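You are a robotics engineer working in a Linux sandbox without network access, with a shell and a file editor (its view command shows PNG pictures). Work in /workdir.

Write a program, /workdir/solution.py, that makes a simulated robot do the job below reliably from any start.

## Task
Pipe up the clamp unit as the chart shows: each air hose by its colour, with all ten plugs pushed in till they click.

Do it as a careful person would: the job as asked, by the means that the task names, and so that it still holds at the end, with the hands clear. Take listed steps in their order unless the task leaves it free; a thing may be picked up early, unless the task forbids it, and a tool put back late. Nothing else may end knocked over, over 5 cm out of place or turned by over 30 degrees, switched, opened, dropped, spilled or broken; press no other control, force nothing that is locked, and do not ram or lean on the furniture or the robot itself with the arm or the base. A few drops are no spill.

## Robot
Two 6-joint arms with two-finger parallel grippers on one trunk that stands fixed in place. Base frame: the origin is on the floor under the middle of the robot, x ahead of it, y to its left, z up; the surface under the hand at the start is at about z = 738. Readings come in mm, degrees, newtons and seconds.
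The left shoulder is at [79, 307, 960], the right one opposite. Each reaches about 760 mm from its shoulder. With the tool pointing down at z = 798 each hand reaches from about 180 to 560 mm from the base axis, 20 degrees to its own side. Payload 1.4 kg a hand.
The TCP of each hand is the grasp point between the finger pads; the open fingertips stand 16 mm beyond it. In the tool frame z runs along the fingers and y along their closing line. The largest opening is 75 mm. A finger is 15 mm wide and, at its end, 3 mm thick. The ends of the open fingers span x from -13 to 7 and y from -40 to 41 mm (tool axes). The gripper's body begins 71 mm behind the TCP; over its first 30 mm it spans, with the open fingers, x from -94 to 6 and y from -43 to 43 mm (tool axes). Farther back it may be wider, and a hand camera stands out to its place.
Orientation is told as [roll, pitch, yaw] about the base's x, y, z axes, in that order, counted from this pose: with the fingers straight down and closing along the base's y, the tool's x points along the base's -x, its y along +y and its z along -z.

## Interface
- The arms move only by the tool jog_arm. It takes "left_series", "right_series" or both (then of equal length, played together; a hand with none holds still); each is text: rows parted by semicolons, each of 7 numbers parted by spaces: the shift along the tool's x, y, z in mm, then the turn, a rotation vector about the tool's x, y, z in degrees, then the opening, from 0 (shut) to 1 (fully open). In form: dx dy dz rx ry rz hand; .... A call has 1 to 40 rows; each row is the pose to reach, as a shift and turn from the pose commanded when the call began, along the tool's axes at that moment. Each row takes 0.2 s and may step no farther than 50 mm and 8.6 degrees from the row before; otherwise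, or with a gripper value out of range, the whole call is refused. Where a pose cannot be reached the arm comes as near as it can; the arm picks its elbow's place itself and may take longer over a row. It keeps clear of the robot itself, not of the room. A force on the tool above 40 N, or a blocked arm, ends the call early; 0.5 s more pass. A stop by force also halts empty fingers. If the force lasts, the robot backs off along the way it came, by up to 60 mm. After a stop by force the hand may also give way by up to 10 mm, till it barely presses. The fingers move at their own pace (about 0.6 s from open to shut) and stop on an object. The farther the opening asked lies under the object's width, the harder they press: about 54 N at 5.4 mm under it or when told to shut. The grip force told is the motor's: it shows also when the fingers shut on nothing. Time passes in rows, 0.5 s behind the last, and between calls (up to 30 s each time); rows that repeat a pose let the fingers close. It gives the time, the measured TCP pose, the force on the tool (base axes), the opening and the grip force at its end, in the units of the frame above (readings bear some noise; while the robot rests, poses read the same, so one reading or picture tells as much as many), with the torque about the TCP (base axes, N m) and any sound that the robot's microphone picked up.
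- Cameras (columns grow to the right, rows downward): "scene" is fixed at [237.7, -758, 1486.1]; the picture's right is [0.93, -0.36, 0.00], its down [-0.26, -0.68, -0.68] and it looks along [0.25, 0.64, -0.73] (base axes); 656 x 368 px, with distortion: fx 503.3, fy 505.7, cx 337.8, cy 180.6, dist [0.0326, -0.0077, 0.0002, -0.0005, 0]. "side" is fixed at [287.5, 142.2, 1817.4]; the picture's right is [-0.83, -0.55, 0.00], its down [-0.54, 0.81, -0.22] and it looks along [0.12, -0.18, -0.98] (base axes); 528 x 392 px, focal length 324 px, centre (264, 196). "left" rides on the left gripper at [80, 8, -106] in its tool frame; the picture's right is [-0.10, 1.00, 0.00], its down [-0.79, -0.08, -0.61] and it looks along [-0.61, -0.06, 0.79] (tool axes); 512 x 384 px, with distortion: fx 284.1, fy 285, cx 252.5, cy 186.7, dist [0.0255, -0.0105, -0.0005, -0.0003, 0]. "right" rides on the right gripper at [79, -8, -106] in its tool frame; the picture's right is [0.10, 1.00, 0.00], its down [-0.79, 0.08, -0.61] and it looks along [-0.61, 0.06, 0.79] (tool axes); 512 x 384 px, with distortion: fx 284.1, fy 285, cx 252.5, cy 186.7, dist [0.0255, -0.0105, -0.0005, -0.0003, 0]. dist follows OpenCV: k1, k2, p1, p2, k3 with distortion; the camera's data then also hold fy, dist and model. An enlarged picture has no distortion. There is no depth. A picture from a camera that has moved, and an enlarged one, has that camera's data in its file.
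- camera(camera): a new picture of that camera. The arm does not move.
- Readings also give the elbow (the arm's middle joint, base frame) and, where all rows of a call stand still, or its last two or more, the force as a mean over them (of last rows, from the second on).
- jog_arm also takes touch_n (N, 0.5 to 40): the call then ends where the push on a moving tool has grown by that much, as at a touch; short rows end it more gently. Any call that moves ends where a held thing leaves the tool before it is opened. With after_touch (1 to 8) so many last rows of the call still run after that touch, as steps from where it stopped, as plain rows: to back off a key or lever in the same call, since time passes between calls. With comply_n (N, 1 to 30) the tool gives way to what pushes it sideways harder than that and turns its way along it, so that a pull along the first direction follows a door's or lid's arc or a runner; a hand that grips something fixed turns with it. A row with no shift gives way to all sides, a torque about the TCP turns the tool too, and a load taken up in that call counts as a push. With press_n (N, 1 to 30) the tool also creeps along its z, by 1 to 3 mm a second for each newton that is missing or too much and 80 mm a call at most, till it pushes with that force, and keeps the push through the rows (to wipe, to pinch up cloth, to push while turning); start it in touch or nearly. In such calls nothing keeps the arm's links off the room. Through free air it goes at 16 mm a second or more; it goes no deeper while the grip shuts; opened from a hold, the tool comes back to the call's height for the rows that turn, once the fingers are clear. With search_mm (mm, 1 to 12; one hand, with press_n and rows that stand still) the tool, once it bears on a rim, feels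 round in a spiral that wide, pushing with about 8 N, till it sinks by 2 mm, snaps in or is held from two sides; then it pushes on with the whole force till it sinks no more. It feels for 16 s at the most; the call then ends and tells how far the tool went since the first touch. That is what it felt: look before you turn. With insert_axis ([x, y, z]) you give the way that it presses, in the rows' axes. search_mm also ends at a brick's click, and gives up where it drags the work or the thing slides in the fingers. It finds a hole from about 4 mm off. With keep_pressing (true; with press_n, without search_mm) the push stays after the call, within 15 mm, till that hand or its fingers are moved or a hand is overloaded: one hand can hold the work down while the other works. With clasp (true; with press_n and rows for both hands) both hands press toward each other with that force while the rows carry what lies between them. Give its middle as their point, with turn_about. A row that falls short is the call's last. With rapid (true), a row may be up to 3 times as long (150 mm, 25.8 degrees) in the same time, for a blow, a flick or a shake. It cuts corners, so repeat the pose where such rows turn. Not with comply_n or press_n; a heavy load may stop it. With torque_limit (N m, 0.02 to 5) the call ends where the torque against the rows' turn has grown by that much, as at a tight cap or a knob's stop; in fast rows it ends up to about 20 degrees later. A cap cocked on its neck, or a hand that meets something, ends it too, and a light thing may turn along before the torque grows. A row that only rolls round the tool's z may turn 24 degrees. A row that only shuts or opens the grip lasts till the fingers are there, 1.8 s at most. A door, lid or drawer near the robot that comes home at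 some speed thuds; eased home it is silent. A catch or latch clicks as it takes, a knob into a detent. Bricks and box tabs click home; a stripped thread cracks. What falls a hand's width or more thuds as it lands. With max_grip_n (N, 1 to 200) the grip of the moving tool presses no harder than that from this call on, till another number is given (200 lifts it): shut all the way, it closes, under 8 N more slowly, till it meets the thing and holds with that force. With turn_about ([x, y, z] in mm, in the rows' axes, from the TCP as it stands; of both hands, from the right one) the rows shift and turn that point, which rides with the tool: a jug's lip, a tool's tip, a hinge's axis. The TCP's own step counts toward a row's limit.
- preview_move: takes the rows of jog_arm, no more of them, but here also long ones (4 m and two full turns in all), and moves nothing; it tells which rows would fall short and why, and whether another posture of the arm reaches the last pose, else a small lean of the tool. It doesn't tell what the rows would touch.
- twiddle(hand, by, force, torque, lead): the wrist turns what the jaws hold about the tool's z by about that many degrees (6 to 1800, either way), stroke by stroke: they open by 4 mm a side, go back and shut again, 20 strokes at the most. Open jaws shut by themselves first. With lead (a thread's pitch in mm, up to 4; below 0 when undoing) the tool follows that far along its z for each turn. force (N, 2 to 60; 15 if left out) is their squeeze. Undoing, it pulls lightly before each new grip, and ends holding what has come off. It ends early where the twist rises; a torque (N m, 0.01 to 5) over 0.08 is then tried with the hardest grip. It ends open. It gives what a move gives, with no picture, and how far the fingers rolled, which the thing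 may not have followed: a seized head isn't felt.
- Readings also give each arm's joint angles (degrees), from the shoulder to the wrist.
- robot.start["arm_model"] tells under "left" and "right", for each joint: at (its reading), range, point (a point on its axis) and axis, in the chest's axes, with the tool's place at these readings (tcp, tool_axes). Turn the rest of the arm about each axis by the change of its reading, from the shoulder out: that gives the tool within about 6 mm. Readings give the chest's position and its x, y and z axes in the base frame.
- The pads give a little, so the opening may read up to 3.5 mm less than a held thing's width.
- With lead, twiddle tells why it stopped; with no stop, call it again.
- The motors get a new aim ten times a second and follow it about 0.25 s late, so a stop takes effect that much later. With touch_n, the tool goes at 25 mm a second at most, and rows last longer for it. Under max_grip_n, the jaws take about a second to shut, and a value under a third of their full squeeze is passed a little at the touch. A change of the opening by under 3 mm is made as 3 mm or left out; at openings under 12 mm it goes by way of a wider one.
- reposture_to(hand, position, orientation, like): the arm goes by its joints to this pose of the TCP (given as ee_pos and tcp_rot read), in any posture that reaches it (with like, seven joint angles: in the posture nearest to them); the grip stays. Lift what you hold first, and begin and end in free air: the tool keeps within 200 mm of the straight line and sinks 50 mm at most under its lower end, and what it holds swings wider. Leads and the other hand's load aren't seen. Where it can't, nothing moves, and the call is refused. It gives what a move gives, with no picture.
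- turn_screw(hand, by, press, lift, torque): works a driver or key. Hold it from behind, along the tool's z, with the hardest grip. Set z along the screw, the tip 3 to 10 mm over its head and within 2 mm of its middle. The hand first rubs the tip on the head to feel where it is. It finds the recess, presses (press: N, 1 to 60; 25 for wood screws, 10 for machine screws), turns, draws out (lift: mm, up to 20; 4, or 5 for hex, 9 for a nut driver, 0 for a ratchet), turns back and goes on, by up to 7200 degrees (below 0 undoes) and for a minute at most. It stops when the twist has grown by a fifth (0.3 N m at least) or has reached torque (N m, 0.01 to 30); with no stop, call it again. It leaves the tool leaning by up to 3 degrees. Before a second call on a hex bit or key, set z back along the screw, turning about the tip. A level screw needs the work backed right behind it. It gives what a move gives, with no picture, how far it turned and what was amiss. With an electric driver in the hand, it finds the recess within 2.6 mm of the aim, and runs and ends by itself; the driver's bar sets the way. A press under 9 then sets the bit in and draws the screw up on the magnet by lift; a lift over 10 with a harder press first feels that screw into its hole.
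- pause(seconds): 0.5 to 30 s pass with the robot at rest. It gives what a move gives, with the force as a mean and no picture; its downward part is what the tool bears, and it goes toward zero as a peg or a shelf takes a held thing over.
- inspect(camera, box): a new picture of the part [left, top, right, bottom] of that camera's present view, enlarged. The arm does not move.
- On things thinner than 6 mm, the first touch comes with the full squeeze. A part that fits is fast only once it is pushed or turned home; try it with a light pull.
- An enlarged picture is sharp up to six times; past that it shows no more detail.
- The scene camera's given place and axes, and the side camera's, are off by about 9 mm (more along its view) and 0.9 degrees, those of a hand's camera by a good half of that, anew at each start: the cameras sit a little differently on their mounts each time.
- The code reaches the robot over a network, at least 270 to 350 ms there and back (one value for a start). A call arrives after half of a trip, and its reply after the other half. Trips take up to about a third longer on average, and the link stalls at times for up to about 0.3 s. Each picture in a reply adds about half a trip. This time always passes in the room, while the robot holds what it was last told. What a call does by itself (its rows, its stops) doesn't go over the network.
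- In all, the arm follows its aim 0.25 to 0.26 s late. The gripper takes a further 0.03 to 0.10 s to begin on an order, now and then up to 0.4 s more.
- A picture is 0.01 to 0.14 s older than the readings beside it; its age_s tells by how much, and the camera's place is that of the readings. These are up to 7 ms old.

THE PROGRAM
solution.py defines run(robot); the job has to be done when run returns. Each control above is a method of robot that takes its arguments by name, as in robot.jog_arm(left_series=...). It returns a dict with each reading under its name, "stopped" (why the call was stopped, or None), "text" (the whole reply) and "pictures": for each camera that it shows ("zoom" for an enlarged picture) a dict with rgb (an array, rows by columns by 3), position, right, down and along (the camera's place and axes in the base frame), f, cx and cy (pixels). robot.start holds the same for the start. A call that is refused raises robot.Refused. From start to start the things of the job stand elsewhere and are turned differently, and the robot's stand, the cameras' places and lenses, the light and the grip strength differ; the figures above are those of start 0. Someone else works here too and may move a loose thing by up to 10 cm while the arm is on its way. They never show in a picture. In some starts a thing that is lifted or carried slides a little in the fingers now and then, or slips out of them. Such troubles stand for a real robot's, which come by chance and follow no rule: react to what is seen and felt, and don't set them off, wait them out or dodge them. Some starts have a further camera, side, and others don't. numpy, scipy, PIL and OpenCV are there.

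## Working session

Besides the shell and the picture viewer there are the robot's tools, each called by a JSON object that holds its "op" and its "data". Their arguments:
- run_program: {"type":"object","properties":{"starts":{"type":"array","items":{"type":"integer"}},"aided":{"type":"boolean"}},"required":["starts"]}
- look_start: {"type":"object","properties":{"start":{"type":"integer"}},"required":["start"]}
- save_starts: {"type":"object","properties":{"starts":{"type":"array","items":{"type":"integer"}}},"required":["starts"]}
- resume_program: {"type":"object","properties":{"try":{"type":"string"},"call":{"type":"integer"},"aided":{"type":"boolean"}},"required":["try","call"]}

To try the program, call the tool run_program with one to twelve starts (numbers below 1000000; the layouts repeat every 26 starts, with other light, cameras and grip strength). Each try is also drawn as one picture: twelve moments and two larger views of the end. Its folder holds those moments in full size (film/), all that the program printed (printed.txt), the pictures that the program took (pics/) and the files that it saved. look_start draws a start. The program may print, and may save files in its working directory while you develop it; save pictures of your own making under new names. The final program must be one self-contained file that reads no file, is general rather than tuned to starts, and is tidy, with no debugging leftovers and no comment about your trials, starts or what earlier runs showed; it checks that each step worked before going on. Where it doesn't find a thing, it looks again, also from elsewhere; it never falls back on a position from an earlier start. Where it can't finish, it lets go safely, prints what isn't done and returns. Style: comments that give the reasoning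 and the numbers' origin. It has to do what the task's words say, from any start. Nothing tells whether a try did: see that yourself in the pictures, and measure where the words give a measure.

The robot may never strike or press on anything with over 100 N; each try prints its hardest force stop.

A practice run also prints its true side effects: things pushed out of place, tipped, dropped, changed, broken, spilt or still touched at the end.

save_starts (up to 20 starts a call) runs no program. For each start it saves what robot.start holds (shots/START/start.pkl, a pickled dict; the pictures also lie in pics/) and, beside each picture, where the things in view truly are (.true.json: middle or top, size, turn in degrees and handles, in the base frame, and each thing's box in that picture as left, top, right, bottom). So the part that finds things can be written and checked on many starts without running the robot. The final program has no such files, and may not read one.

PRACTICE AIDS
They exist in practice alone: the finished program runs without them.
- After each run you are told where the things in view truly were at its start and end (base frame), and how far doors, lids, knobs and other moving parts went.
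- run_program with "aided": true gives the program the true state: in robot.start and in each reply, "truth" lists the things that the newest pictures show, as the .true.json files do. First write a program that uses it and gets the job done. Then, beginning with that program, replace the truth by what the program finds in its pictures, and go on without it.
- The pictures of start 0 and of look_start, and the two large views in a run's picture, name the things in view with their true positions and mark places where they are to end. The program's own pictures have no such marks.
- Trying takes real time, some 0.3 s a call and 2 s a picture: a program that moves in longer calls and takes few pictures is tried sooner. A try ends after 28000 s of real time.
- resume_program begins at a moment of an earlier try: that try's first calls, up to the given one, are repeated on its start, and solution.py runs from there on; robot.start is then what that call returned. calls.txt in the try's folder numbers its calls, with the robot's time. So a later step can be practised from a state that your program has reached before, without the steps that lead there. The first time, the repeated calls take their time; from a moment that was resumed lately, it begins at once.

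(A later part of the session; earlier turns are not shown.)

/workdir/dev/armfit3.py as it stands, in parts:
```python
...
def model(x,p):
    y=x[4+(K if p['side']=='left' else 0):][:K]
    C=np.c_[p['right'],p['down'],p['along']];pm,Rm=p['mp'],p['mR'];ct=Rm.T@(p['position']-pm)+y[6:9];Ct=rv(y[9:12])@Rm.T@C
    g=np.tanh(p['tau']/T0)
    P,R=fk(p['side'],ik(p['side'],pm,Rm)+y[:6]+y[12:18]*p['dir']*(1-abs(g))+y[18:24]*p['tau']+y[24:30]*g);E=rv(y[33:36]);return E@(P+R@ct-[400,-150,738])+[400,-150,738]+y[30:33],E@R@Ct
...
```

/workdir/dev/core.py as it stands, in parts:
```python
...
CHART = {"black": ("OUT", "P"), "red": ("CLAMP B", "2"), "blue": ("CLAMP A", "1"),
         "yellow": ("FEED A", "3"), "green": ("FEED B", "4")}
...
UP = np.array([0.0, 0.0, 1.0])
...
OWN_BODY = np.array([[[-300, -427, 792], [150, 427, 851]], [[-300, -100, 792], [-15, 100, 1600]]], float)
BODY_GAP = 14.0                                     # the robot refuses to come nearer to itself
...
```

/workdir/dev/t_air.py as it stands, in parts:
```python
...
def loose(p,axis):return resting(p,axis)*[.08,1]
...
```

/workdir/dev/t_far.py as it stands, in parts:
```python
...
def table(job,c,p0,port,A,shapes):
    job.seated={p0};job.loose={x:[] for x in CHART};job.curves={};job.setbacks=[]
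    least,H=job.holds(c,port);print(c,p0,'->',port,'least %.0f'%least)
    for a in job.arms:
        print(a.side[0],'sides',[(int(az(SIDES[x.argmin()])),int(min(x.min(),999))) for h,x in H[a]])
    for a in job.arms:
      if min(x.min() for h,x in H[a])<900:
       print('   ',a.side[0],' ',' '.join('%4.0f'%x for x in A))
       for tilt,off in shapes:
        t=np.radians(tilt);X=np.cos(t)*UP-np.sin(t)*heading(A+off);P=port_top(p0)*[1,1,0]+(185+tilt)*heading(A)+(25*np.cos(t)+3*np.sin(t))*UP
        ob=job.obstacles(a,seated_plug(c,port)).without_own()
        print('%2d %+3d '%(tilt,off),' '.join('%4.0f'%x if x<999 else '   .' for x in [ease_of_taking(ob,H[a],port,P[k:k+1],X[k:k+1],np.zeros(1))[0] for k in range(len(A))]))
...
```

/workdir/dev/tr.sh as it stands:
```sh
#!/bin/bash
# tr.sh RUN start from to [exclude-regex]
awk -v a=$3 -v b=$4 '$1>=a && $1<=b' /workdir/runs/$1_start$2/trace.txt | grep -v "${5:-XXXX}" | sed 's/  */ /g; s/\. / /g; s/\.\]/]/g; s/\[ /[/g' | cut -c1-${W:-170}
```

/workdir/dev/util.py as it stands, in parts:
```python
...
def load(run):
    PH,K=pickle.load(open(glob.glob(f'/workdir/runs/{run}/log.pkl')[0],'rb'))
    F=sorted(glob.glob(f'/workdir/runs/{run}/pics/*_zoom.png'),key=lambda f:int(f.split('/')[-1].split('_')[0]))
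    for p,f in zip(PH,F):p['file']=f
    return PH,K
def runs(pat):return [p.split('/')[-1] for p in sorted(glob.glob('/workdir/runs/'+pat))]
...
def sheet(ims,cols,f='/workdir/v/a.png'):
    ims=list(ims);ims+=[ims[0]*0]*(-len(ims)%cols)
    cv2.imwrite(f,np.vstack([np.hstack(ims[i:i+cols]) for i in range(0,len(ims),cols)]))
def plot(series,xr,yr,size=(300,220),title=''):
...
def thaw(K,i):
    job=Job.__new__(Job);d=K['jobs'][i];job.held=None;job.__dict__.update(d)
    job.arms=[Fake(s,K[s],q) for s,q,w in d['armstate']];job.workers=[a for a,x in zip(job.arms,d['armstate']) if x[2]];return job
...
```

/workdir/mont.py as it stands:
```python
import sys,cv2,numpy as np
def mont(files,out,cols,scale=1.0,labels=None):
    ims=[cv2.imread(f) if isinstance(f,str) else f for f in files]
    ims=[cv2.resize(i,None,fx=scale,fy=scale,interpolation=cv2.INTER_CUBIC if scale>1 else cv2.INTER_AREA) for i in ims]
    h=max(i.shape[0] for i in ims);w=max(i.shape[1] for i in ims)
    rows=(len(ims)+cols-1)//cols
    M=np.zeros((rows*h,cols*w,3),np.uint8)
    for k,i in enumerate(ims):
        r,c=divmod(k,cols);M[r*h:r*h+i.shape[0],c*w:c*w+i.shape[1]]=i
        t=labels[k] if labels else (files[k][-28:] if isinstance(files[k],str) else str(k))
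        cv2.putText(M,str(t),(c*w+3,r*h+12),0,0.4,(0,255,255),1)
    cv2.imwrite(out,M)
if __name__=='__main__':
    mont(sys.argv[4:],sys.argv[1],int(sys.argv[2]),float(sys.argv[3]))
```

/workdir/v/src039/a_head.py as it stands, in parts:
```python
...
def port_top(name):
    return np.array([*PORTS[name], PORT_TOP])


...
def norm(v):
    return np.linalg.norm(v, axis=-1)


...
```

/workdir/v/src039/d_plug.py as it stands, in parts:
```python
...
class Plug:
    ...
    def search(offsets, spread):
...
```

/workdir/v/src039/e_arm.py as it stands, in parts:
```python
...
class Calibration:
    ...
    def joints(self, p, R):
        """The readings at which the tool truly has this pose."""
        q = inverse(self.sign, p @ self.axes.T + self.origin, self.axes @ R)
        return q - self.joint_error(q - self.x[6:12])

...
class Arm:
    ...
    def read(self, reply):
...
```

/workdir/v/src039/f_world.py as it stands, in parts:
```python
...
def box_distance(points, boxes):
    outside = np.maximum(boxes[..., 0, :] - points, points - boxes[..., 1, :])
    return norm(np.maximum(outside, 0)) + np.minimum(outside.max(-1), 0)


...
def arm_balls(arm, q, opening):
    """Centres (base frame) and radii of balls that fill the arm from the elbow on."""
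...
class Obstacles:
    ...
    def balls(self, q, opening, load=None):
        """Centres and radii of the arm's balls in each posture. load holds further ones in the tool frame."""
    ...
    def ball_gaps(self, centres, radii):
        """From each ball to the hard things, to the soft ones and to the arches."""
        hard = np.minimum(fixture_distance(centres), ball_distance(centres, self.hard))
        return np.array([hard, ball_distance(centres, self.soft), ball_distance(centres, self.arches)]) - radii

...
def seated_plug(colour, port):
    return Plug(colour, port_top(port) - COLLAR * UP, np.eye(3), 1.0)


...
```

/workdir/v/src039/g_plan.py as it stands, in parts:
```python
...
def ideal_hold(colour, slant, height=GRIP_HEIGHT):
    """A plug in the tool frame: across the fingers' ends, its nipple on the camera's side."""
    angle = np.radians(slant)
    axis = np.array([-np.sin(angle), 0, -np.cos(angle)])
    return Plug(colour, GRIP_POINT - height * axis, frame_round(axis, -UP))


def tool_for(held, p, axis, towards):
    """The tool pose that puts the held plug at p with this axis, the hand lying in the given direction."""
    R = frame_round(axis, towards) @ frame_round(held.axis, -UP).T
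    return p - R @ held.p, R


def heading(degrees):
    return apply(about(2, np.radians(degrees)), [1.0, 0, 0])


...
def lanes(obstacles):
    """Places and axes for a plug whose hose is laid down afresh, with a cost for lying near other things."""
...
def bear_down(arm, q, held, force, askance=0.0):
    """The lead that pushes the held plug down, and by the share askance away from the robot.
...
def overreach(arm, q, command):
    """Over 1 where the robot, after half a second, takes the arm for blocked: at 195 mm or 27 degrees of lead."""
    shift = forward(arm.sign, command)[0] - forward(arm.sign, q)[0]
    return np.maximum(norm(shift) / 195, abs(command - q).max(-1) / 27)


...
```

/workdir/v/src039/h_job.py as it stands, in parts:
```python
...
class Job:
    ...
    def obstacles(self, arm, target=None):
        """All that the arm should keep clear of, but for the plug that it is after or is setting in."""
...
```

View /workdir/v/a.png

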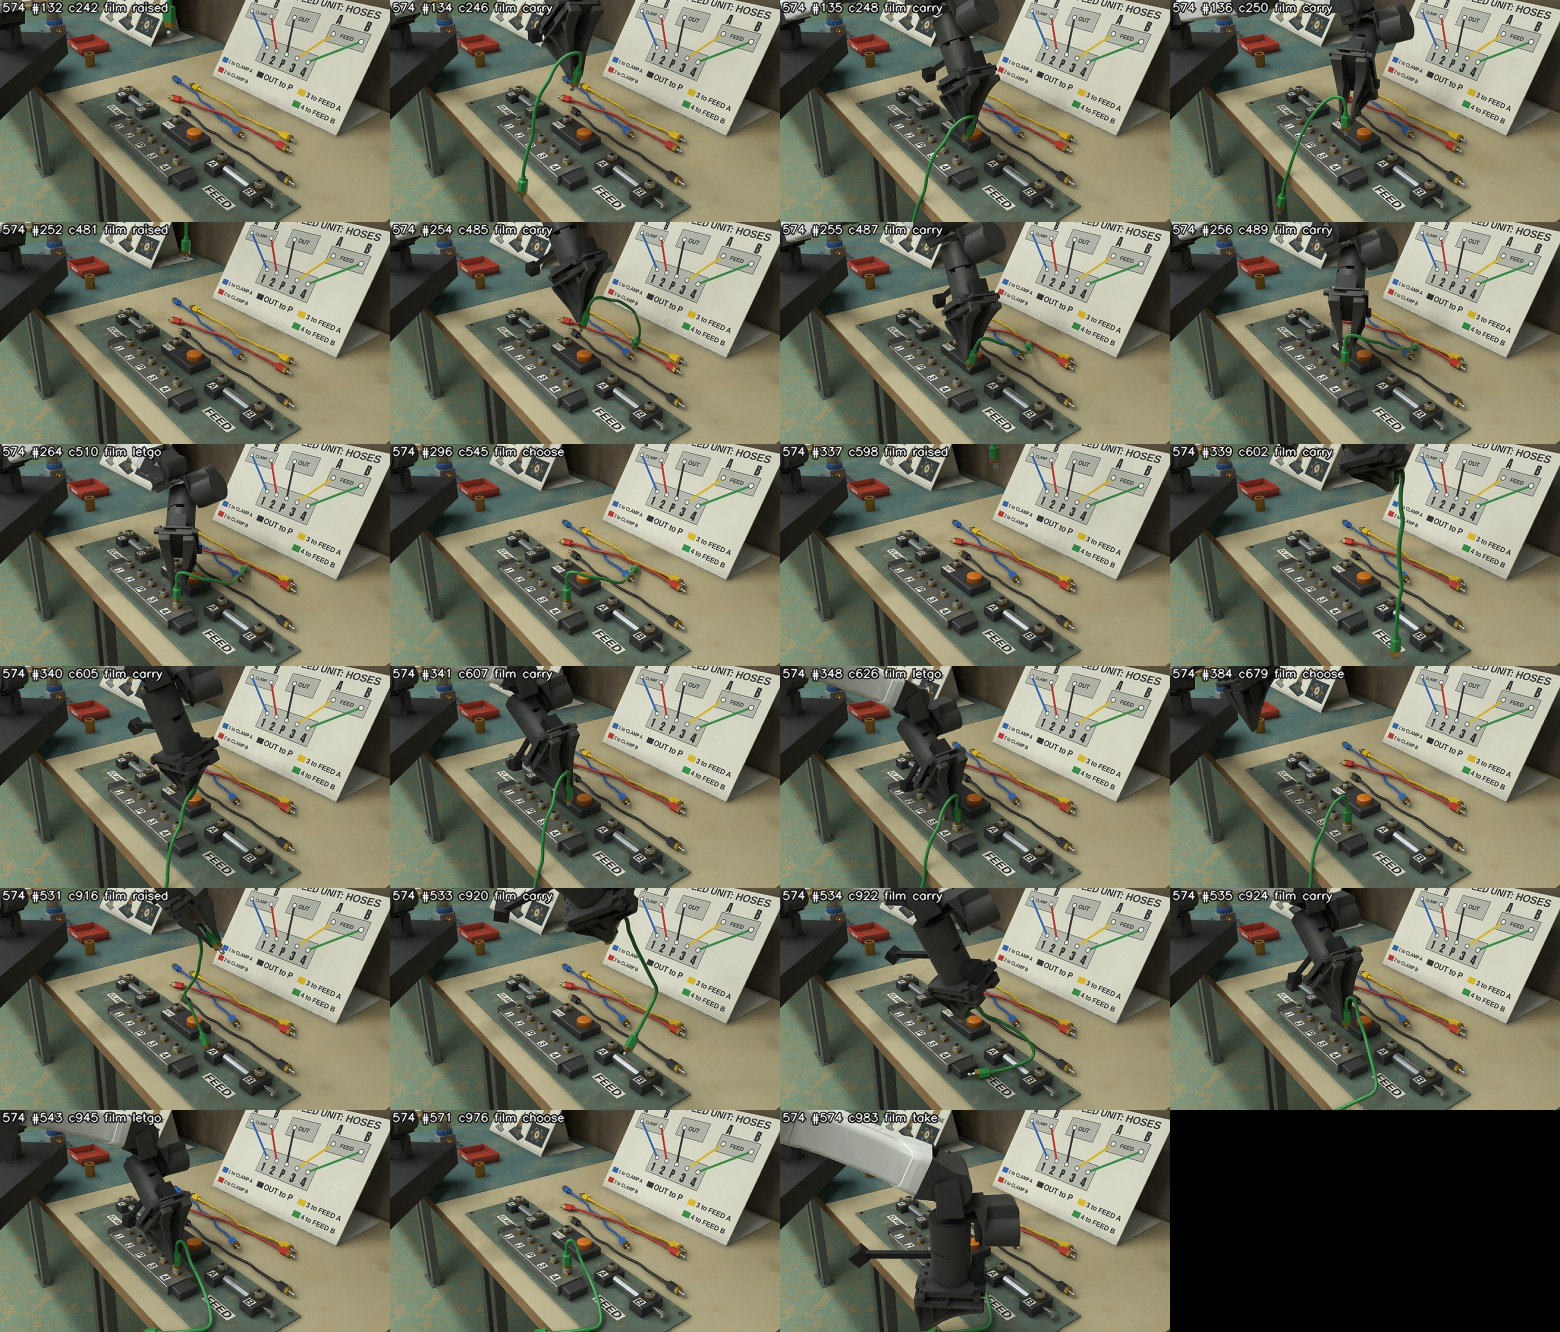

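```bash
cd /workdir/dev; cat > t_b.py <<'E'
from util import *
def show(run,c,port,k,slants,angs):
    K=load(run)[1];j=thaw(K,0);j.loose={c:[] for c in CHART};j.curves={};a=j.arms[k];o=j.obstacles(a,seated_plug(c,port))
    for s in slants:
      h=ideal_hold(c,s);print(run,port,a.side,s)
      for g in angs:
        q=a.model.joints(*tool_for(h,seated_plug(c,port).p,UP,heading(g)))
        if not np.isfinite(q).all():print('  ',g,'nan');continue
        C,r=o.balls(q,32);G=o.ball_gaps(C,r)[0];C2,r2=arm_balls(a,q,32);d=box_distance(C2[:,None],OWN_BODY).min(-1)-r2-BODY_GAP
        l,room=bear_down(a,q,h,28)
        print('  ',g,q.round().astype(int),'hard %.0f(b%d) own %.0f(b%d)'%(G.min(),G.argmin(),d.min(),d.argmin()),'room28 %.0f/%.0f room20 %.0f/%.0f'%(room,bear_down(a,q,h,28,.2)[1],bear_down(a,q,h,20)[1],bear_down(a,q,h,20,.2)[1]),'over %.2f'%overreach(a,q,q+l))
show('044_start320','green','4',0,(50,56),(30,40,50,60,70,80,90))
show('044_start320','green','4',1,(40,50),(-80,-70,-60,60,70,80,90,100))
show('044_start585','black','P',1,(40,50),(-130,-115,-100,-85,60,75,90))
E
python3 t_b.py
```

```text
044_start320 4 left 50
   30 nan
   40 nan
   50 [ 67  71  40  45  43 -64] hard -27(b40) own 4(b15) room28 -6/9 room20 -7/7 over 1.12
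   60 [ 68  61  62  24  47 -50] hard -17(b40) own 1(b15) room28 -15/5 room20 -16/3 over 1.21
   70 [ 69  55  74   9  53 -37] hard -3(b40) own -1(b15) room28 -22/-1 room20 -18/-1 over 1.30
   80 [ 71  52  82  -2  60 -27] hard 11(b25) own -2(b14) room28 -20/-7 room20 -23/-7 over 1.38
   90 [ 73  49  88  -9  69 -17] hard 11(b25) own -10(b19) room28 -26/-12 room20 -28/-12 over 1.45
044_start320 4 left 56
   30 nan
   40 nan
   50 [ 66  69  47  38  37 -63] hard -39(b40) own 8(b15) room28 1/16 room20 1/14 over 1.15
   60 [ 67  60  68  15  42 -47] hard -32(b40) own 4(b15) room28 -8/11 room20 -8/10 over 1.24
   70 [ 68  54  80  -2  49 -35] hard -15(b40) own 1(b14) room28 -17/4 room20 -13/4 over 1.33
   80 [ 70  51  89 -13  57 -24] hard 7(b40) own -1(b14) room28 -17/-3 room20 -19/-3 over 1.43
   90 [ 72  49  95 -21  66 -15] hard 4(b38) own -9(b19) room28 -32/-15 room20 -26/-11 over 1.51
044_start320 4 right 40
   -80 [ -23   -3  159   39   51 -116] hard 11(b10) own -9(b34) room28 -26/-2 room20 -23/-4 over 0.52
   -70 [ -21    2  155   43   54 -125] hard 11(b10) own -2(b34) room28 -21/-27 room20 -21/-26 over 0.48
   -60 [ -18    6  151   47   57 -133] hard 11(b10) own 1(b31) room28 -44/-50 room20 -44/-49 over 0.44
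   60 [ 26  17 139  59 102 163] hard 11(b25) own -5(b16) room28 -135/-141 room20 -135/-139 over 0.69
   70 [ 29  16 141  57 106 158] hard 11(b25) own -7(b16) room28 -119/-125 room20 -119/-124 over 0.65
   80 [ 33  14 143  55 109 152] hard 11(b25) own -8(b16) room28 -102/-109 room20 -102/-107 over 0.61
   90 [ 36  11 146  52 113 146] hard 11(b25) own -8(b16) room28 -84/-91 room20 -84/-89 over 0.56
   100 [ 40   8 149  49 116 140] hard 11(b25) own -13(b19) room28 -64/-71 room20 -64/-70 over 0.50
044_start320 4 right 50
   -80 [ -33   10  154   45   47 -132] hard 11(b10) own -12(b36) room28 -42/-48 room20 -42/-47 over 0.56
   -70 [ -29   14  150   49   50 -139] hard 11(b10) own -1(b34) room28 -61/-68 room20 -62/-67 over 0.61
   -60 [ -25   17  146   53   54 -145] hard 11(b10) own 4(b31) room28 -79/-85 room20 -79/-84 over 0.68
   60 [ 28  28 132  67 103 167] hard 11(b25) own 2(b16) room28 -148/-154 room20 -148/-153 over 0.91
   70 [ 33  26 134  65 107 163] hard 11(b25) own -2(b16) room28 -136/-143 room20 -136/-141 over 0.88
   80 [ 37  24 136  62 111 159] hard 11(b25) own -5(b16) room28 -124/-130 room20 -124/-129 over 0.85
   90 [ 41  22 139  59 115 155] hard 10(b38) own -7(b16) room28 -110/-117 room20 -110/-116 over 0.80
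   100 [ 46  20 143  56 119 150] hard 11(b25) own -14(b19) room28 -95/-102 room20 -96/-101 over 0.74
044_start585 P right 40
   -130 [-98 -11 159  27  49 -89] hard 11(b10) own -6(b34) room28 -43/-47 room20 -39/-44 over 0.56
   -115 [ -97   -2  151   37   50 -107] hard 11(b10) own 2(b34) room28 -28/-32 room20 -22/-24 over 0.54
   -100 [ -95    5  145   46   54 -123] hard 11(b10) own 6(b30) room28 -13/-14 room20 -13/-14 over 0.49
   -85 [ -92   11  139   53   58 -135] hard 11(b10) own 7(b30) room28 -51/-54 room20 -51/-53 over 0.43
   60 [-49  13 138  54 119 138] hard 11(b25) own -2(b8) room28 -60/-60 room20 -60/-60 over 0.46
   75 [-45   7 143  47 124 126] hard 11(b25) own -10(b8) room28 -26/-23 room20 -23/-23 over 0.42
   90 [-43   0 150  39 128 111] hard 11(b25) own -16(b19) room28 -25/-24 room20 -26/-20 over 0.47
044_start585 P right 50
   -130 [-108   -2  157   31   40 -105] hard 11(b10) own -14(b34) room28 -47/-44 room20 -39/-40 over 0.70
   -115 [-106    8  148   43   43 -122] hard 11(b10) own -1(b34) room28 -16/-21 room20 -14/-16 over 0.63
   -100 [-102   15  140   53   49 -135] hard 11(b10) own 8(b30) room28 -50/-51 room20 -50/-51 over 0.54
   -85 [ -97   21  133   61   55 -145] hard 11(b10) own 11(b30) room28 -81/-84 room20 -81/-84 over 0.66
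   60 [-44  23 132  62 122 148] hard 10(b38) own -2(b8) room28 -90/-90 room20 -90/-90 over 0.70
   75 [-39  18 138  55 128 138] hard 11(b25) own -13(b8) room28 -59/-60 room20 -59/-60 over 0.57
   90 [-35  11 146  45 134 125] hard 11(b25) own -19(b8) room28 -26/-23 room20 -28/-23 over 0.56
```

```bash
cd /workdir/dev; grep -n "def blur" -A4 ../src/*.py; grep -n "UNIT_EDGE =" ../src/*.py; cat > t_lc.py <<'E'
from util import *
az=lambda v:np.degrees(np.arctan2(v[...,1],v[...,0]))
for a in sys.argv[1:]:
    run,i,c,port=a.split(':');K=load(run)[1];j=thaw(K,int(i));port=port.replace('_',' ')
    j.seated=j.seated|{port};j.loose[c]=[];least,P,A,cr,co=j.lanes(c)
    print(a,'least %.0f'%least,' '.join('%.0f:%.0f(%.0f)'%x for x in zip(az(P-port_top(port)),co,cr) if x[1]<899))
E
python3 t_lc.py 044_start574:1:green:4 044_start407:2:green:4 044_start599:10:green:4 044_start574:1:green:FEED_B;  W=150 ./tr.sh 044 574 250 300 "hold #" | head -40
```

```text
../src/c_view.py:72:def blur(image, sigma):
../src/c_view.py-73-    return cv2.GaussianBlur(image.astype(np.float32), (0, 0), sigma)
../src/c_view.py-74-
../src/c_view.py-75-
../src/c_view.py-76-def disc(radius):
../src/a_head.py:30:UNIT_EDGE = 135.0               # the x beyond which a plug is well clear of the unit
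044_start574:1:green:4 least 29 -110:80(80) -105:80(80) -100:80(80) -95:80(80) -90:81(80) -85:81(80) -80:84(80) -75:122(80)
044_start407:2:green:4 least 18 -110:80(80) -105:80(80) -100:80(80) -95:80(80) -90:80(80) -85:80(80) -80:81(80) -75:96(80) -70:884(80)
044_start599:10:green:4 least 0 -110:479(244) -105:253(244) -100:247(244) -95:245(244) -90:244(244) -85:244(244) -80:244(244) -75:244(244) -70:245(244) -65:244(244) -60:372(244) -55:247(244) -50:5(5) -45:20(20) -40:49(49) -35:88(88) -30:107(107) -25:116(115) -20:114(113) -15:105(104) -10:85(84) -5:56(55) 0:36(35) 5:26(24) 10:40(20) 15:314(20) 20:317(23) 25:321(28) 30:332(35) 35:337(42) 40:339(46) 45:620(52)
044_start574:1:green:FEED_B least 1 30:712(9) 35:605(8) 40:332(11) 45:324(7) 50:359(7) 55:461(19) 60:323(21) 65:308(2) 70:309(2)
250 516 carried 4 side 38 aim -80
252 521 move enter<set_in<handle 1 l [24 73 37 44 30 -63] [9 -83 81] err [-1.9 0.7 0.5]
253 521 port [-0.5 1.8 -0.5] f0.75 TIP [1.8 -3.7 10.1] lean [0 0.2] F [-0.2 -0.1 0.7]
254 524 creep [0 0.5 0 -1.4 0.9 0 ] err [0.8 -1.5 -0.6]
255 524 port [-0.5 2.2 0.4] f0.81 TIP [0.9 2.9 3.7] lean [0.4 -1.1] F [0.7 3 0.3]
256 528 creep [0 -0.2 0 0 0.2 1.9] err [0.5 0.7 -0.3]
257 528 port [-1 2.1 -0.1] f0.79 TIP [0.6 1.5 5.5] lean [0.3 0.5] F [-0.7 -5.8 1 ]
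258 531 creep [0 0.9 0 0 0 0 ] err [0.8 -1.3 9.8]
259 533 press 4 True F [-3.2 -0.9 3.9] tip z -3.4 lean 1.8
260 533 port [-1.5 1.1 -1.7] f0.77 TIP [-0.9 -0.9 -1.8] lean [1.3 1.4] F [1.5 -3 3.8]
261 538 move enter<set_in<handle 1 l [23 74 35 46 30 -64] [12 -82 75] err [1.4 1.7 -5.5]
262 538 port [-1.5 3.4 2.2] f0.64 TIP [-1.5 -4.1 1 ] lean [1.1 0.3] F [1.5 0.4 -1.6]
263 541 creep [0 0 0 -2.1 0 1.9] err [-0.3 1.5 0.7]
264 541 port [-1.9 3.7 0.5] f0.62 TIP [0.2 -0.8 5.5] lean [0.7 0.5] F [-1.7 -8.4 -0.6]
265 545 creep [0 0 0 0 0 -2] err [-0.5 -0.4 3.6]
266 545 port [-1.9 3.9 1 ] f0.77 TIP [0.9 1.4 8.7] lean [0.7 -1.4] F [0.8 5.8 -0.4]
267 548 creep [0 0.3 0 0 0 -0.8] err [1 -0.1 2 ]
268 548 port [-2.4 3.4 -0.1] f0.72 TIP [0.4 2.7 8.4] lean [0.7 -1.8] F [-1.6 -12.8 0.1]
269 552 creep [0 1.2 0 0 0 0 ] err [1 -2.6 9.3]
270 554 press 4 True F [-6.6 1.3 4.4] tip z -2.5 lean 1.4
271 554 port [-2.5 2.4 -1.7] f0.74 TIP [-0.7 -1.4 -0.8] lean [1.4 -0.5] F [0.1 -6.8 4.3]
272 558 move enter<set_in<handle 1 l [23 75 34 46 31 -64] [14 -84 71] err [3.5 -1 -8.8]
273 558 port [-1.6 3.7 2.4] f0.67 TIP [-1.2 -0.3 -2.5] lean [1.1 -0.8] F [0.4 10.3 -2.4]
274 561 creep [0 -0.8 0 0 0 0.2] err [0 1.6 -4.4]
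275 561 port [-2.6 3.5 0.4] f0.75 TIP [-0.8 0.3 2.6] lean [1.3 -0.8] F [-0.3 -3.8 -0.5]
276 565 creep [0 -0.3 0 0 0 -0.4] err [0.6 0 0.6]
277 565 port [-3.4 4 0.3] f0.83 TIP [-1 1.5 5.8] lean [1.9 -1.4] F [-0.7 -10.9 0.7]
278 568 creep [0 0 0 0 0 -0.1] err [0.7 -0.2 1.3]
279 568 port [-3.7 4.6 0.9] f0.80 TIP [-0.9 1.7 6.5] lean [1.8 -1.8] F [-0.1 -8.6 -1.2]
280 572 creep [0 1 0 0 0 0] err [0.6 -1 5.4]
281 574 press 4 True F [1.6 -1 4 ] tip z -2.0 lean 2.6
282 574 port [-2.2 2.5 -1.4] f0.80 TIP [-1.9 -1.5 -0.4] lean [1.9 -0.5] F [0.7 1.7 4 ]
283 578 move enter<set_in<handle 1 l [24 74 37 43 31 -63] [14 -84 71] err [2.8 -0.9 -9.4]
284 578 port [-1.2 2.9 2.1] f0.81 TIP [-0.9 -0.1 -2.8] lean [1 -0.4] F [2 13.6 -2 ]
285 582 creep [0 -0.6 0 0 -0.9 -1.1] err [1 2.5 -8.4]
286 582 port [-1.8 2.8 0.8] f0.80 TIP [-0.8 0.1 -2.1] lean [1 -1.3] F [-0.9 -7.1 -0.8]
287 585 creep [0 0 -1.2 0 -0.6 1.8] err [1.7 -2.1 3.5]
288 585 port [-1.8 3.2 1 ] f0.77 TIP [2.3 4.5 8.9] lean [-0.2 -1.2] F [-0 -6.6 -1.4]
289 589 creep [0 0 0.8 0 0 0 ] err [0.3 -1.2 2.4]
290 589 port [-1.6 2.9 0.7] f0.75 TIP [1.8 2.8 7 ] lean [0.1 -0.7] F [0.3 0.7 -0.5]
```

```bash
cd /workdir/dev; f(){ W=120 ./tr.sh 044 $1 $2 $3 "creep\|move" | grep -A2 "press 4 \|##\|carried\|press 0" | grep -v "^--\|press"| cut -d' ' -f1,3- | awk '/hold/{h=$4" "$5" "$6" sl"$8" "$11;next}{print $0, h}'; echo; }; f 574 250 378 | tail -12; W=120 ./tr.sh 044 599 758 810 "hold" | cut -d' ' -f1,3- | head -52
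```

```text
271 port [-2.5 2.4 -1.7] f0.74 TIP [-0.7 -1.4 -0.8] lean [1.4 -0.5] F [0.1 -6.8 4.3] [-2.3 -0.1 -3 slslant -0.1
282 port [-2.2 2.5 -1.4] f0.80 TIP [-1.9 -1.5 -0.4] lean [1.9 -0.5] F [0.7 1.7 4 ] [-2.3 -0.1 -3 slslant -0.1
299 port [-2.3 2.2 -1.9] f0.74 TIP [1.3 -1.6 -0.1] lean [0.4 -0.2] F [0.2 -6.7 4.6] [-2.5 -0.1 -2.8] sl63.8 s0.75
316 port [-1.9 2.7 -1.4] f0.76 TIP [-1.4 -3.4 -0.1] lean [0.8 0.7] F [1.5 5.7 4.7] [-2.4 -0.1 -2.8] sl64.2 s0.76
327 port [-1.5 1.3 -2.1] f0.61 TIP [-0.6 -1 -1.6] lean [0.3 -0.4] F [1.5 -4.9 4.3] [-2.5 -0.1 -2.7] sl64.1 s0.76
344 port [0.9 3 -1.6] f0.50 TIP [-9.2 -1.1 0.2] lean [2.2 0.6] F [0.6 2.6 4.8] [-2.3 -0.1 -2.8] sl64.5 s0.77
355 port [0 0 0] f0.26 TIP [-1.5 1.4 -1.9] lean [-0.9 -0.3] F [0.8 -5.7 4.8] [-2.3 -0.1 -2.8] sl64.7 s0.75
355 ## the green plug did not find port 4 [-2.3 -0.1 -2.8] sl64.7 s0.75
359 carried 4 side 38 False [-2.2 -0.1 -2.8] sl64.5 s0.76
369 port [0 0 0] f0.25 TIP [-2.7 1.1 -4.2] lean [-0.3 0 ] F [0.6 -5.6 4.7] [-2.4 -0.1 -2.7] sl64.4 s0.75
377 port [0 0 0] f0.18 TIP [-1.6 3.5 -12.3] lean [-0.8 -0.5] F [1 6 -0.3] [-2.4 -0.1 -2.7] sl64.4 s0.75

758 carried 4 side 168 aim 0
760 move enter<set_in<handle 1 r [33 18 138 11 153 76] [-16 -90 73] err [-3.7 -1.4 -4.5]
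761 port [1.3 -3.7 -0.1] f0.73 TIP [-4.9 1.4 4.4] lean [1.2 0.4] F [-1.4 1.3 2.3]
762 creep [0 1 0 -1.3 2.1 1.7] err [-3 2.2 -2.9]
763 port [0.7 -3.3 -0.1] f0.69 TIP [-3.2 5.3 1.8] lean [0.6 -1.7] F [-0.2 -0.4 2.5]
764 creep [0 0 0 0 1.4 -0.4] err [-2.1 1.4 -2 ]
765 port [0.8 -2.8 0.1] f0.68 TIP [-2.4 4.4 2.8] lean [0.4 -1.6] F [-0.3 0.4 -0.4]
766 creep [0 0 0 0 1.1 0 ] err [-1.6 0.8 -2 ]
767 port [0.9 -2.9 0.3] f0.67 TIP [-2.2 4.3 2.8] lean [0.3 -1.6] F [-0.3 1.7 -2.2]
768 creep [0 0 0 0 1 0] err [-1.8 0.9 -2.2]
769 port [1 -2.9 0.3] f0.68 TIP [-2.1 4.3 2.9] lean [0.2 -1.6] F [-0.6 1.4 -0.9]
770 creep [0 0 0 0 1 0] err [-1.1 0.2 -1 ]
771 port [1 -3.1 0.4] f0.72 TIP [-1.1 3.9 3.9] lean [-0.3 -1.6] F [-0.2 1.6 -0.9]
772 creep [0 0 0 0 0.5 0 ] err [-0.2 0.6 -0.9]
773 port [1.1 -2.2 0.1] f0.70 TIP [-0.4 3.3 4.5] lean [-0.3 -1.6] F [0.8 -0.5 0.5]
774 creep [0 1.7 0 0 0 0 ] err [-0.3 1.3 1.7]
775 press 4 True F [1 -3.1 4.1] tip z -3.1 lean 1.1
776 port [-0.9 -1 -2 ] f0.74 TIP [-1.9 -0.3 -1.1] lean [0.3 -1 ] F [3 -1.2 4.2]
777 move enter<set_in<handle 1 r [33 18 137 11 155 77] [-11 -89 80] err [1.7 -0.8 2.8]
778 port [2 -2.5 0.9] f0.72 TIP [0.8 2 11.2] lean [-1.1 -0.1] F [-0.4 -0.4 -4.1]
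779 creep [0 1.1 0 0 -0.2 3.6] err [-1.6 -0.2 -1.5]
780 port [1.1 -2.3 -0 ] f0.64 TIP [-1.3 2.1 4.8] lean [0 -2.3] F [0.3 -2 2 ]
781 creep [0 0.3 0 -1.3 0.5 -2.2] err [-0.5 1.7 -1.5]
782 port [0.7 -1.8 -0.1] f0.62 TIP [-0.1 5 3.7] lean [-0.5 -1.6] F [-0.4 -1.5 1.7]
783 creep [0 -0.3 0 0 0 -2.1] err [-0.1 -1 -0.8]
784 port [0.6 -2.1 -0 ] f0.71 TIP [0.3 2.7 4.5] lean [-0.7 0.3] F [-0.5 -1.5 2.6]
785 creep [0 1.7 0 0 0 0 ] err [-0.2 1 1.7]
786 press 4 True F [0.9 -3.2 4.9] tip z -3.5 lean 1.0
787 port [-0.7 -0.9 -1.8] f0.77 TIP [-0.8 -0.6 -1.7] lean [-0 1] F [3 -1.3 5 ]
788 move enter<set_in<handle 1 r [33 18 137 11 154 76] [-12 -89 79] err [0.7 -0.4 1.8]
789 port [1.6 -2.4 0.7] f0.71 TIP [-0.2 1.9 10.3] lean [-0.7 0.4] F [-1.5 2.8 -3.2]
790 creep [0 0.9 0 0 -0.3 3.1] err [-0.8 0.3 -0.2]
791 port [1 -2.3 -0.2] f0.71 TIP [-2 3 6.1] lean [0.3 -1.3] F [1 -2.4 2.2]
792 creep [0 0.4 0 0 0.4 1.4] err [-0.6 0.5 0.2]
793 port [0.7 -2 -0.1] f0.64 TIP [-1.2 3.4 5.4] lean [-0.2 -2.1] F [0.4 -1.2 2.9]
794 creep [0 1.9 0 0 0 0 ] err [0.1 1.5 2.8]
795 press 4 True F [0.7 -2.3 5.3] tip z -1.8 lean 1.3
796 port [-0.2 -1.5 -2 ] f0.68 TIP [-2.8 0.1 0.1] lean [0.5 -1.3] F [2.1 -0.9 5.3]
797 move enter<set_in<handle 1 r [33 18 137 11 154 76] [-12 -90 79] err [0.6 -1.6 1.7]
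798 port [1.4 -3.3 1 ] f0.71 TIP [0.2 1.5 9.9] lean [-0.7 0.7] F [-2.4 2.4 -2.1]
799 creep [-0.3 1 0 0 0 4.7] err [-0.4 0.5 -0.4]
800 port [0 -2 -0.2] f0.70 TIP [1.9 2.2 6.1] lean [-0.2 -2.7] F [1.7 -2.2 2.3]
801 creep [0 0 0 -1.1 -0.3 -2.6] err [0.5 0.4 0.3]
802 port [0.6 -1.5 0.3] f0.64 TIP [1.4 4.1 5.6] lean [0.1 -2 ] F [0.1 -1.8 -0.3]
803 creep [0 1.9 0 0 0 0 ] err [-0.3 0.2 0.4]
804 press 4 True F [0 -2.5 5.2] tip z -4.1 lean 0.9
805 port [-0.1 -1.5 -1.9] f0.70 TIP [-0.3 -0.5 -2.2] lean [0.8 -0.5] F [1.9 -1.6 5.2]
806 press 8 True F [2.3 -2.3 9.2] tip z -7.4 lean 1.5
807 press 12 True F [4.3 -1.9 11.4] tip z -11.9 lean 2.3
808 press 16 True F [1.8 0.9 15.7] tip z -13.9 lean 2.3
809 !call 809 jog_arm {'heard': 'snap'}
809 press 19 True F [3.7 1.5 18.1] tip z -19.1 lean 2.9
```

```bash
cd /workdir/dev; cat > t_en.py <<'E'
from util import *
import re
X=[]
for r in runs('03[5-9]_*')+runs('044_*'):
    try:L=open('/workdir/runs/%s/trace.txt'%r).read().split('\n')
    except:continue
    for i,l in enumerate(L):
        if 'press 4 ' in l and 'creep' in L[i-1]:
            m=[re.search(r'TIP \[([^\]]*)\]',x) for x in L[i:i+4]];m=[x for x in m if x]
            if m:X.append(np.array(m[0].group(1).split(),float))
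X=np.array(X);print(len(X),'in',(X[:,2]<-2).sum(),'near',((X[:,2]>=-2)&(norm(X[:,:2])<2.5)).sum())
sheet([plot([(norm(X[:,:2]),X[:,2],(0,0,255),0)],(0,6),(-8,3),(500,300),'lateral vs depth'),plot([(*X[X[:,2]<-2,:2].T,(0,160,0),0),(*X[X[:,2]>=-2,:2].T,(0,0,255),0)],(-6,6),(-4,4),(450,300))],2)
E
python3 t_en.py;  W=120 ./tr.sh 044 502 493 545 "hold\|look" | cut -d' ' -f1,3- | awk '/carried/{f=1} f' | head -24;  W=120 ./tr.sh 044 599 62 102 "hold" | cut -d' ' -f1,3- | head -24
```

```text
580 in 445 near 114
512 carried CLAMP A side 100 False
514 move enter<set_in<handle 1 l [-3 67 46 70 32 -96] [72 250 75] err [-0.4 2.4 -4.4]
515 port [2.8 8.2 -0.9] f0.54 TIP [-5.1 -8.2 5.4] lean [0.3 -0.2] F [0.8 -3.2 1 ]
516 creep [0 0.5 0 -3.5 -2.1 2.8] err [0.8 1 -3.5]
517 port [0 0 0] f0.24 TIP [1.5 10.8 0.4] lean [-1 -1.2] F [1.5 -5.8 1.7]
518 creep [0 -0.8 0 3.4 0.8 -2.4] err [-0.5 -0.5 -6.1]
519 port [-2.1 7.7 0.2] f0.76 TIP [2.6 -6.1 -0.1] lean [-0.6 -0.3] F [1.1 0 1.2]
520 creep [0 -0.9 0 -2.3 0.7 2.9] err [0.7 0.2 -3.8]
521 port [0 0 0] f0.18 TIP [-2.3 9.9 1 ] lean [0.8 -0.8] F [-1.4 4.9 -2.7]
522 creep [0 -0.3 0 3 -0.6 -2.8] err [-0.1 0.4 -2.2]
523 port [-1.7 7.6 -0.1] f0.79 TIP [1.1 -5 4.1] lean [-0 -0.5] F [1.2 -2 0.3]
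524 creep [0 -0.2 0 -2.3 0.2 2.6] err [0 0.1 -1 ]
525 port [5.1 7.8 -1 ] f0.54 TIP [-6.9 1.4 4.6] lean [0.5 -0.7] F [2.1 -8.6 1.7]
526 creep [0 0.6 0 0 -2.4 -1.6] err [0.9 1.4 0.6]
527 port [-0.9 8.4 0.1] f0.79 TIP [4.1 3.2 5 ] lean [-1.1 -2.4] F [0.7 -3.5 1.2]
528 creep [0 -0.5 0 0 1.5 2.2] err [-0.7 -0.5 -3 ]
529 port [-1.6 8.1 0.1] f0.85 TIP [1 0.9 2.4] lean [0.1 -0.3] F [0.7 -6.3 0.7]
530 creep [0 0.7 0 0 0 0 ] err [1.5 0.3 4.6]
531 press 4 True F [-1.1 -0.8 3.8] tip z -3.9 lean 0.8
532 port [0 0 0] f0.24 TIP [-3 7.4 -3.9] lean [1.1 0 ] F [0.8 -1.1 3.8]
533 move enter<set_in<handle 1 l [-3 68 44 72 32 -96] [74 249 80] err [1.5 1.8 0.3]
534 port [0 0 0] f0.20 TIP [-1.4 1.7 9.3] lean [0.2 0.2] F [-1.3 7.6 -2.2]
535 creep [0 0.6 0 0 -0.4 -1.6] err [2.8 0.9 3.3]
536 port [3.5 8.7 -1.1] f0.55 TIP [-4.2 -3.2 9.8] lean [-0.5 -1.6] F [0.5 -1.5 1.3]
 102 choose cost 36/36 op 43 [-3 0 11.5] [-5 75 44 61 120 -91] [267 -134 8] sl 62 h 3 {}
 102 ## taking the yellow hose to port 3 with the right arm
 156 move go<approach<handle 1 r [-4 72 41 67 120 -90] [263 -123 55] err [1.1 -2.4 -2.8]
 156 look #35 p[278.3 -139.3 10.9] tilt 90 az -85 s0.84 in tool [-34.7 6.1 -13.3]
 159 move go<approach<handle 1 r [-4 72 42 62 125 -73] [264 -126 59] err [-0.8 0.6 -0.8]
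 159 look #36 p[275.3 -135 11.4] tilt 90 az -84 s0.84 in tool [-37.1 -3.8 -4.9]
 162 move go<approach<handle 1 r [-3 73 39 62 127 -56] [260 -122 64] err [1.8 -0.3 4.2]
 162 look #37 p[277.4 -137 10.7] tilt 90 az -85 s0.86 in tool [-43.6 -4.3 -11.5]
 167 move approach<handle<step 1 r [-4 76 37 61 126 -74] [277 -123 45] err [3.4 4.5 8.7]
 167 look #39 p[280.3 -140.8 10.6] tilt 90 az -85 s0.86 in tool [-21.5 -9.1 -13 ]
 171 creep [-0.7 0 1.8 -0.9 0 -0.6] err [-0.3 -1.8 -3.7]
 171 look #40 p[277.9 -136.8 11.3] tilt 90 az -85 s0.82 in tool [-10.5 -5 1.9]
 174 creep [0 0 1.8 -2.8 -0.8 -0.9] err [-0.4 -1.9 4.8]
 174 look #41 p[277.6 -137 10.4] tilt 89 az -84 s0.83 in tool [-6.8 -5.1 1 ]
 177 creep [0 0 1 -1.6 -0.6 0 ] err [0.5 -0 5.1]
 177 look #42 p[277.2 -136.6 10.5] tilt 90 az -85 s0.85 in tool [-5.7 -6.1 -0.2]
 180 creep [0 0 0.9 -1.1 -0.4 -0.2] err [1 -1 4.6]
 180 look #43 p[277.4 -137.2 10.3] tilt 90 az -85 s0.84 in tool [-5.6 -6.3 -0.3]
 184 creep [0 0 0.9 -1 -0.4 0 ] err [0.5 0.4 4.9]
 184 look #44 p[276.9 -136.5 10.1] tilt 90 az -85 s0.85 in tool [-5.7 -6.5 -0.4]
 187 creep [0 0 0.9 -1 -0.4 0.2] err [0.3 -0.3 4.5]
 187 look #45 p[276 -136.5 9.7] tilt 90 az -85 s0.84 in tool [-5.7 -6.5 -0.3]
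 190 creep [0 0 0.9 -1 -0.5 0.3] err [1.2 -0.3 5 ]
 190 look #46 p[276.1 -136.5 9.6] tilt 90 az -85 s0.85 in tool [-5.8 -6.6 -0.3]
```

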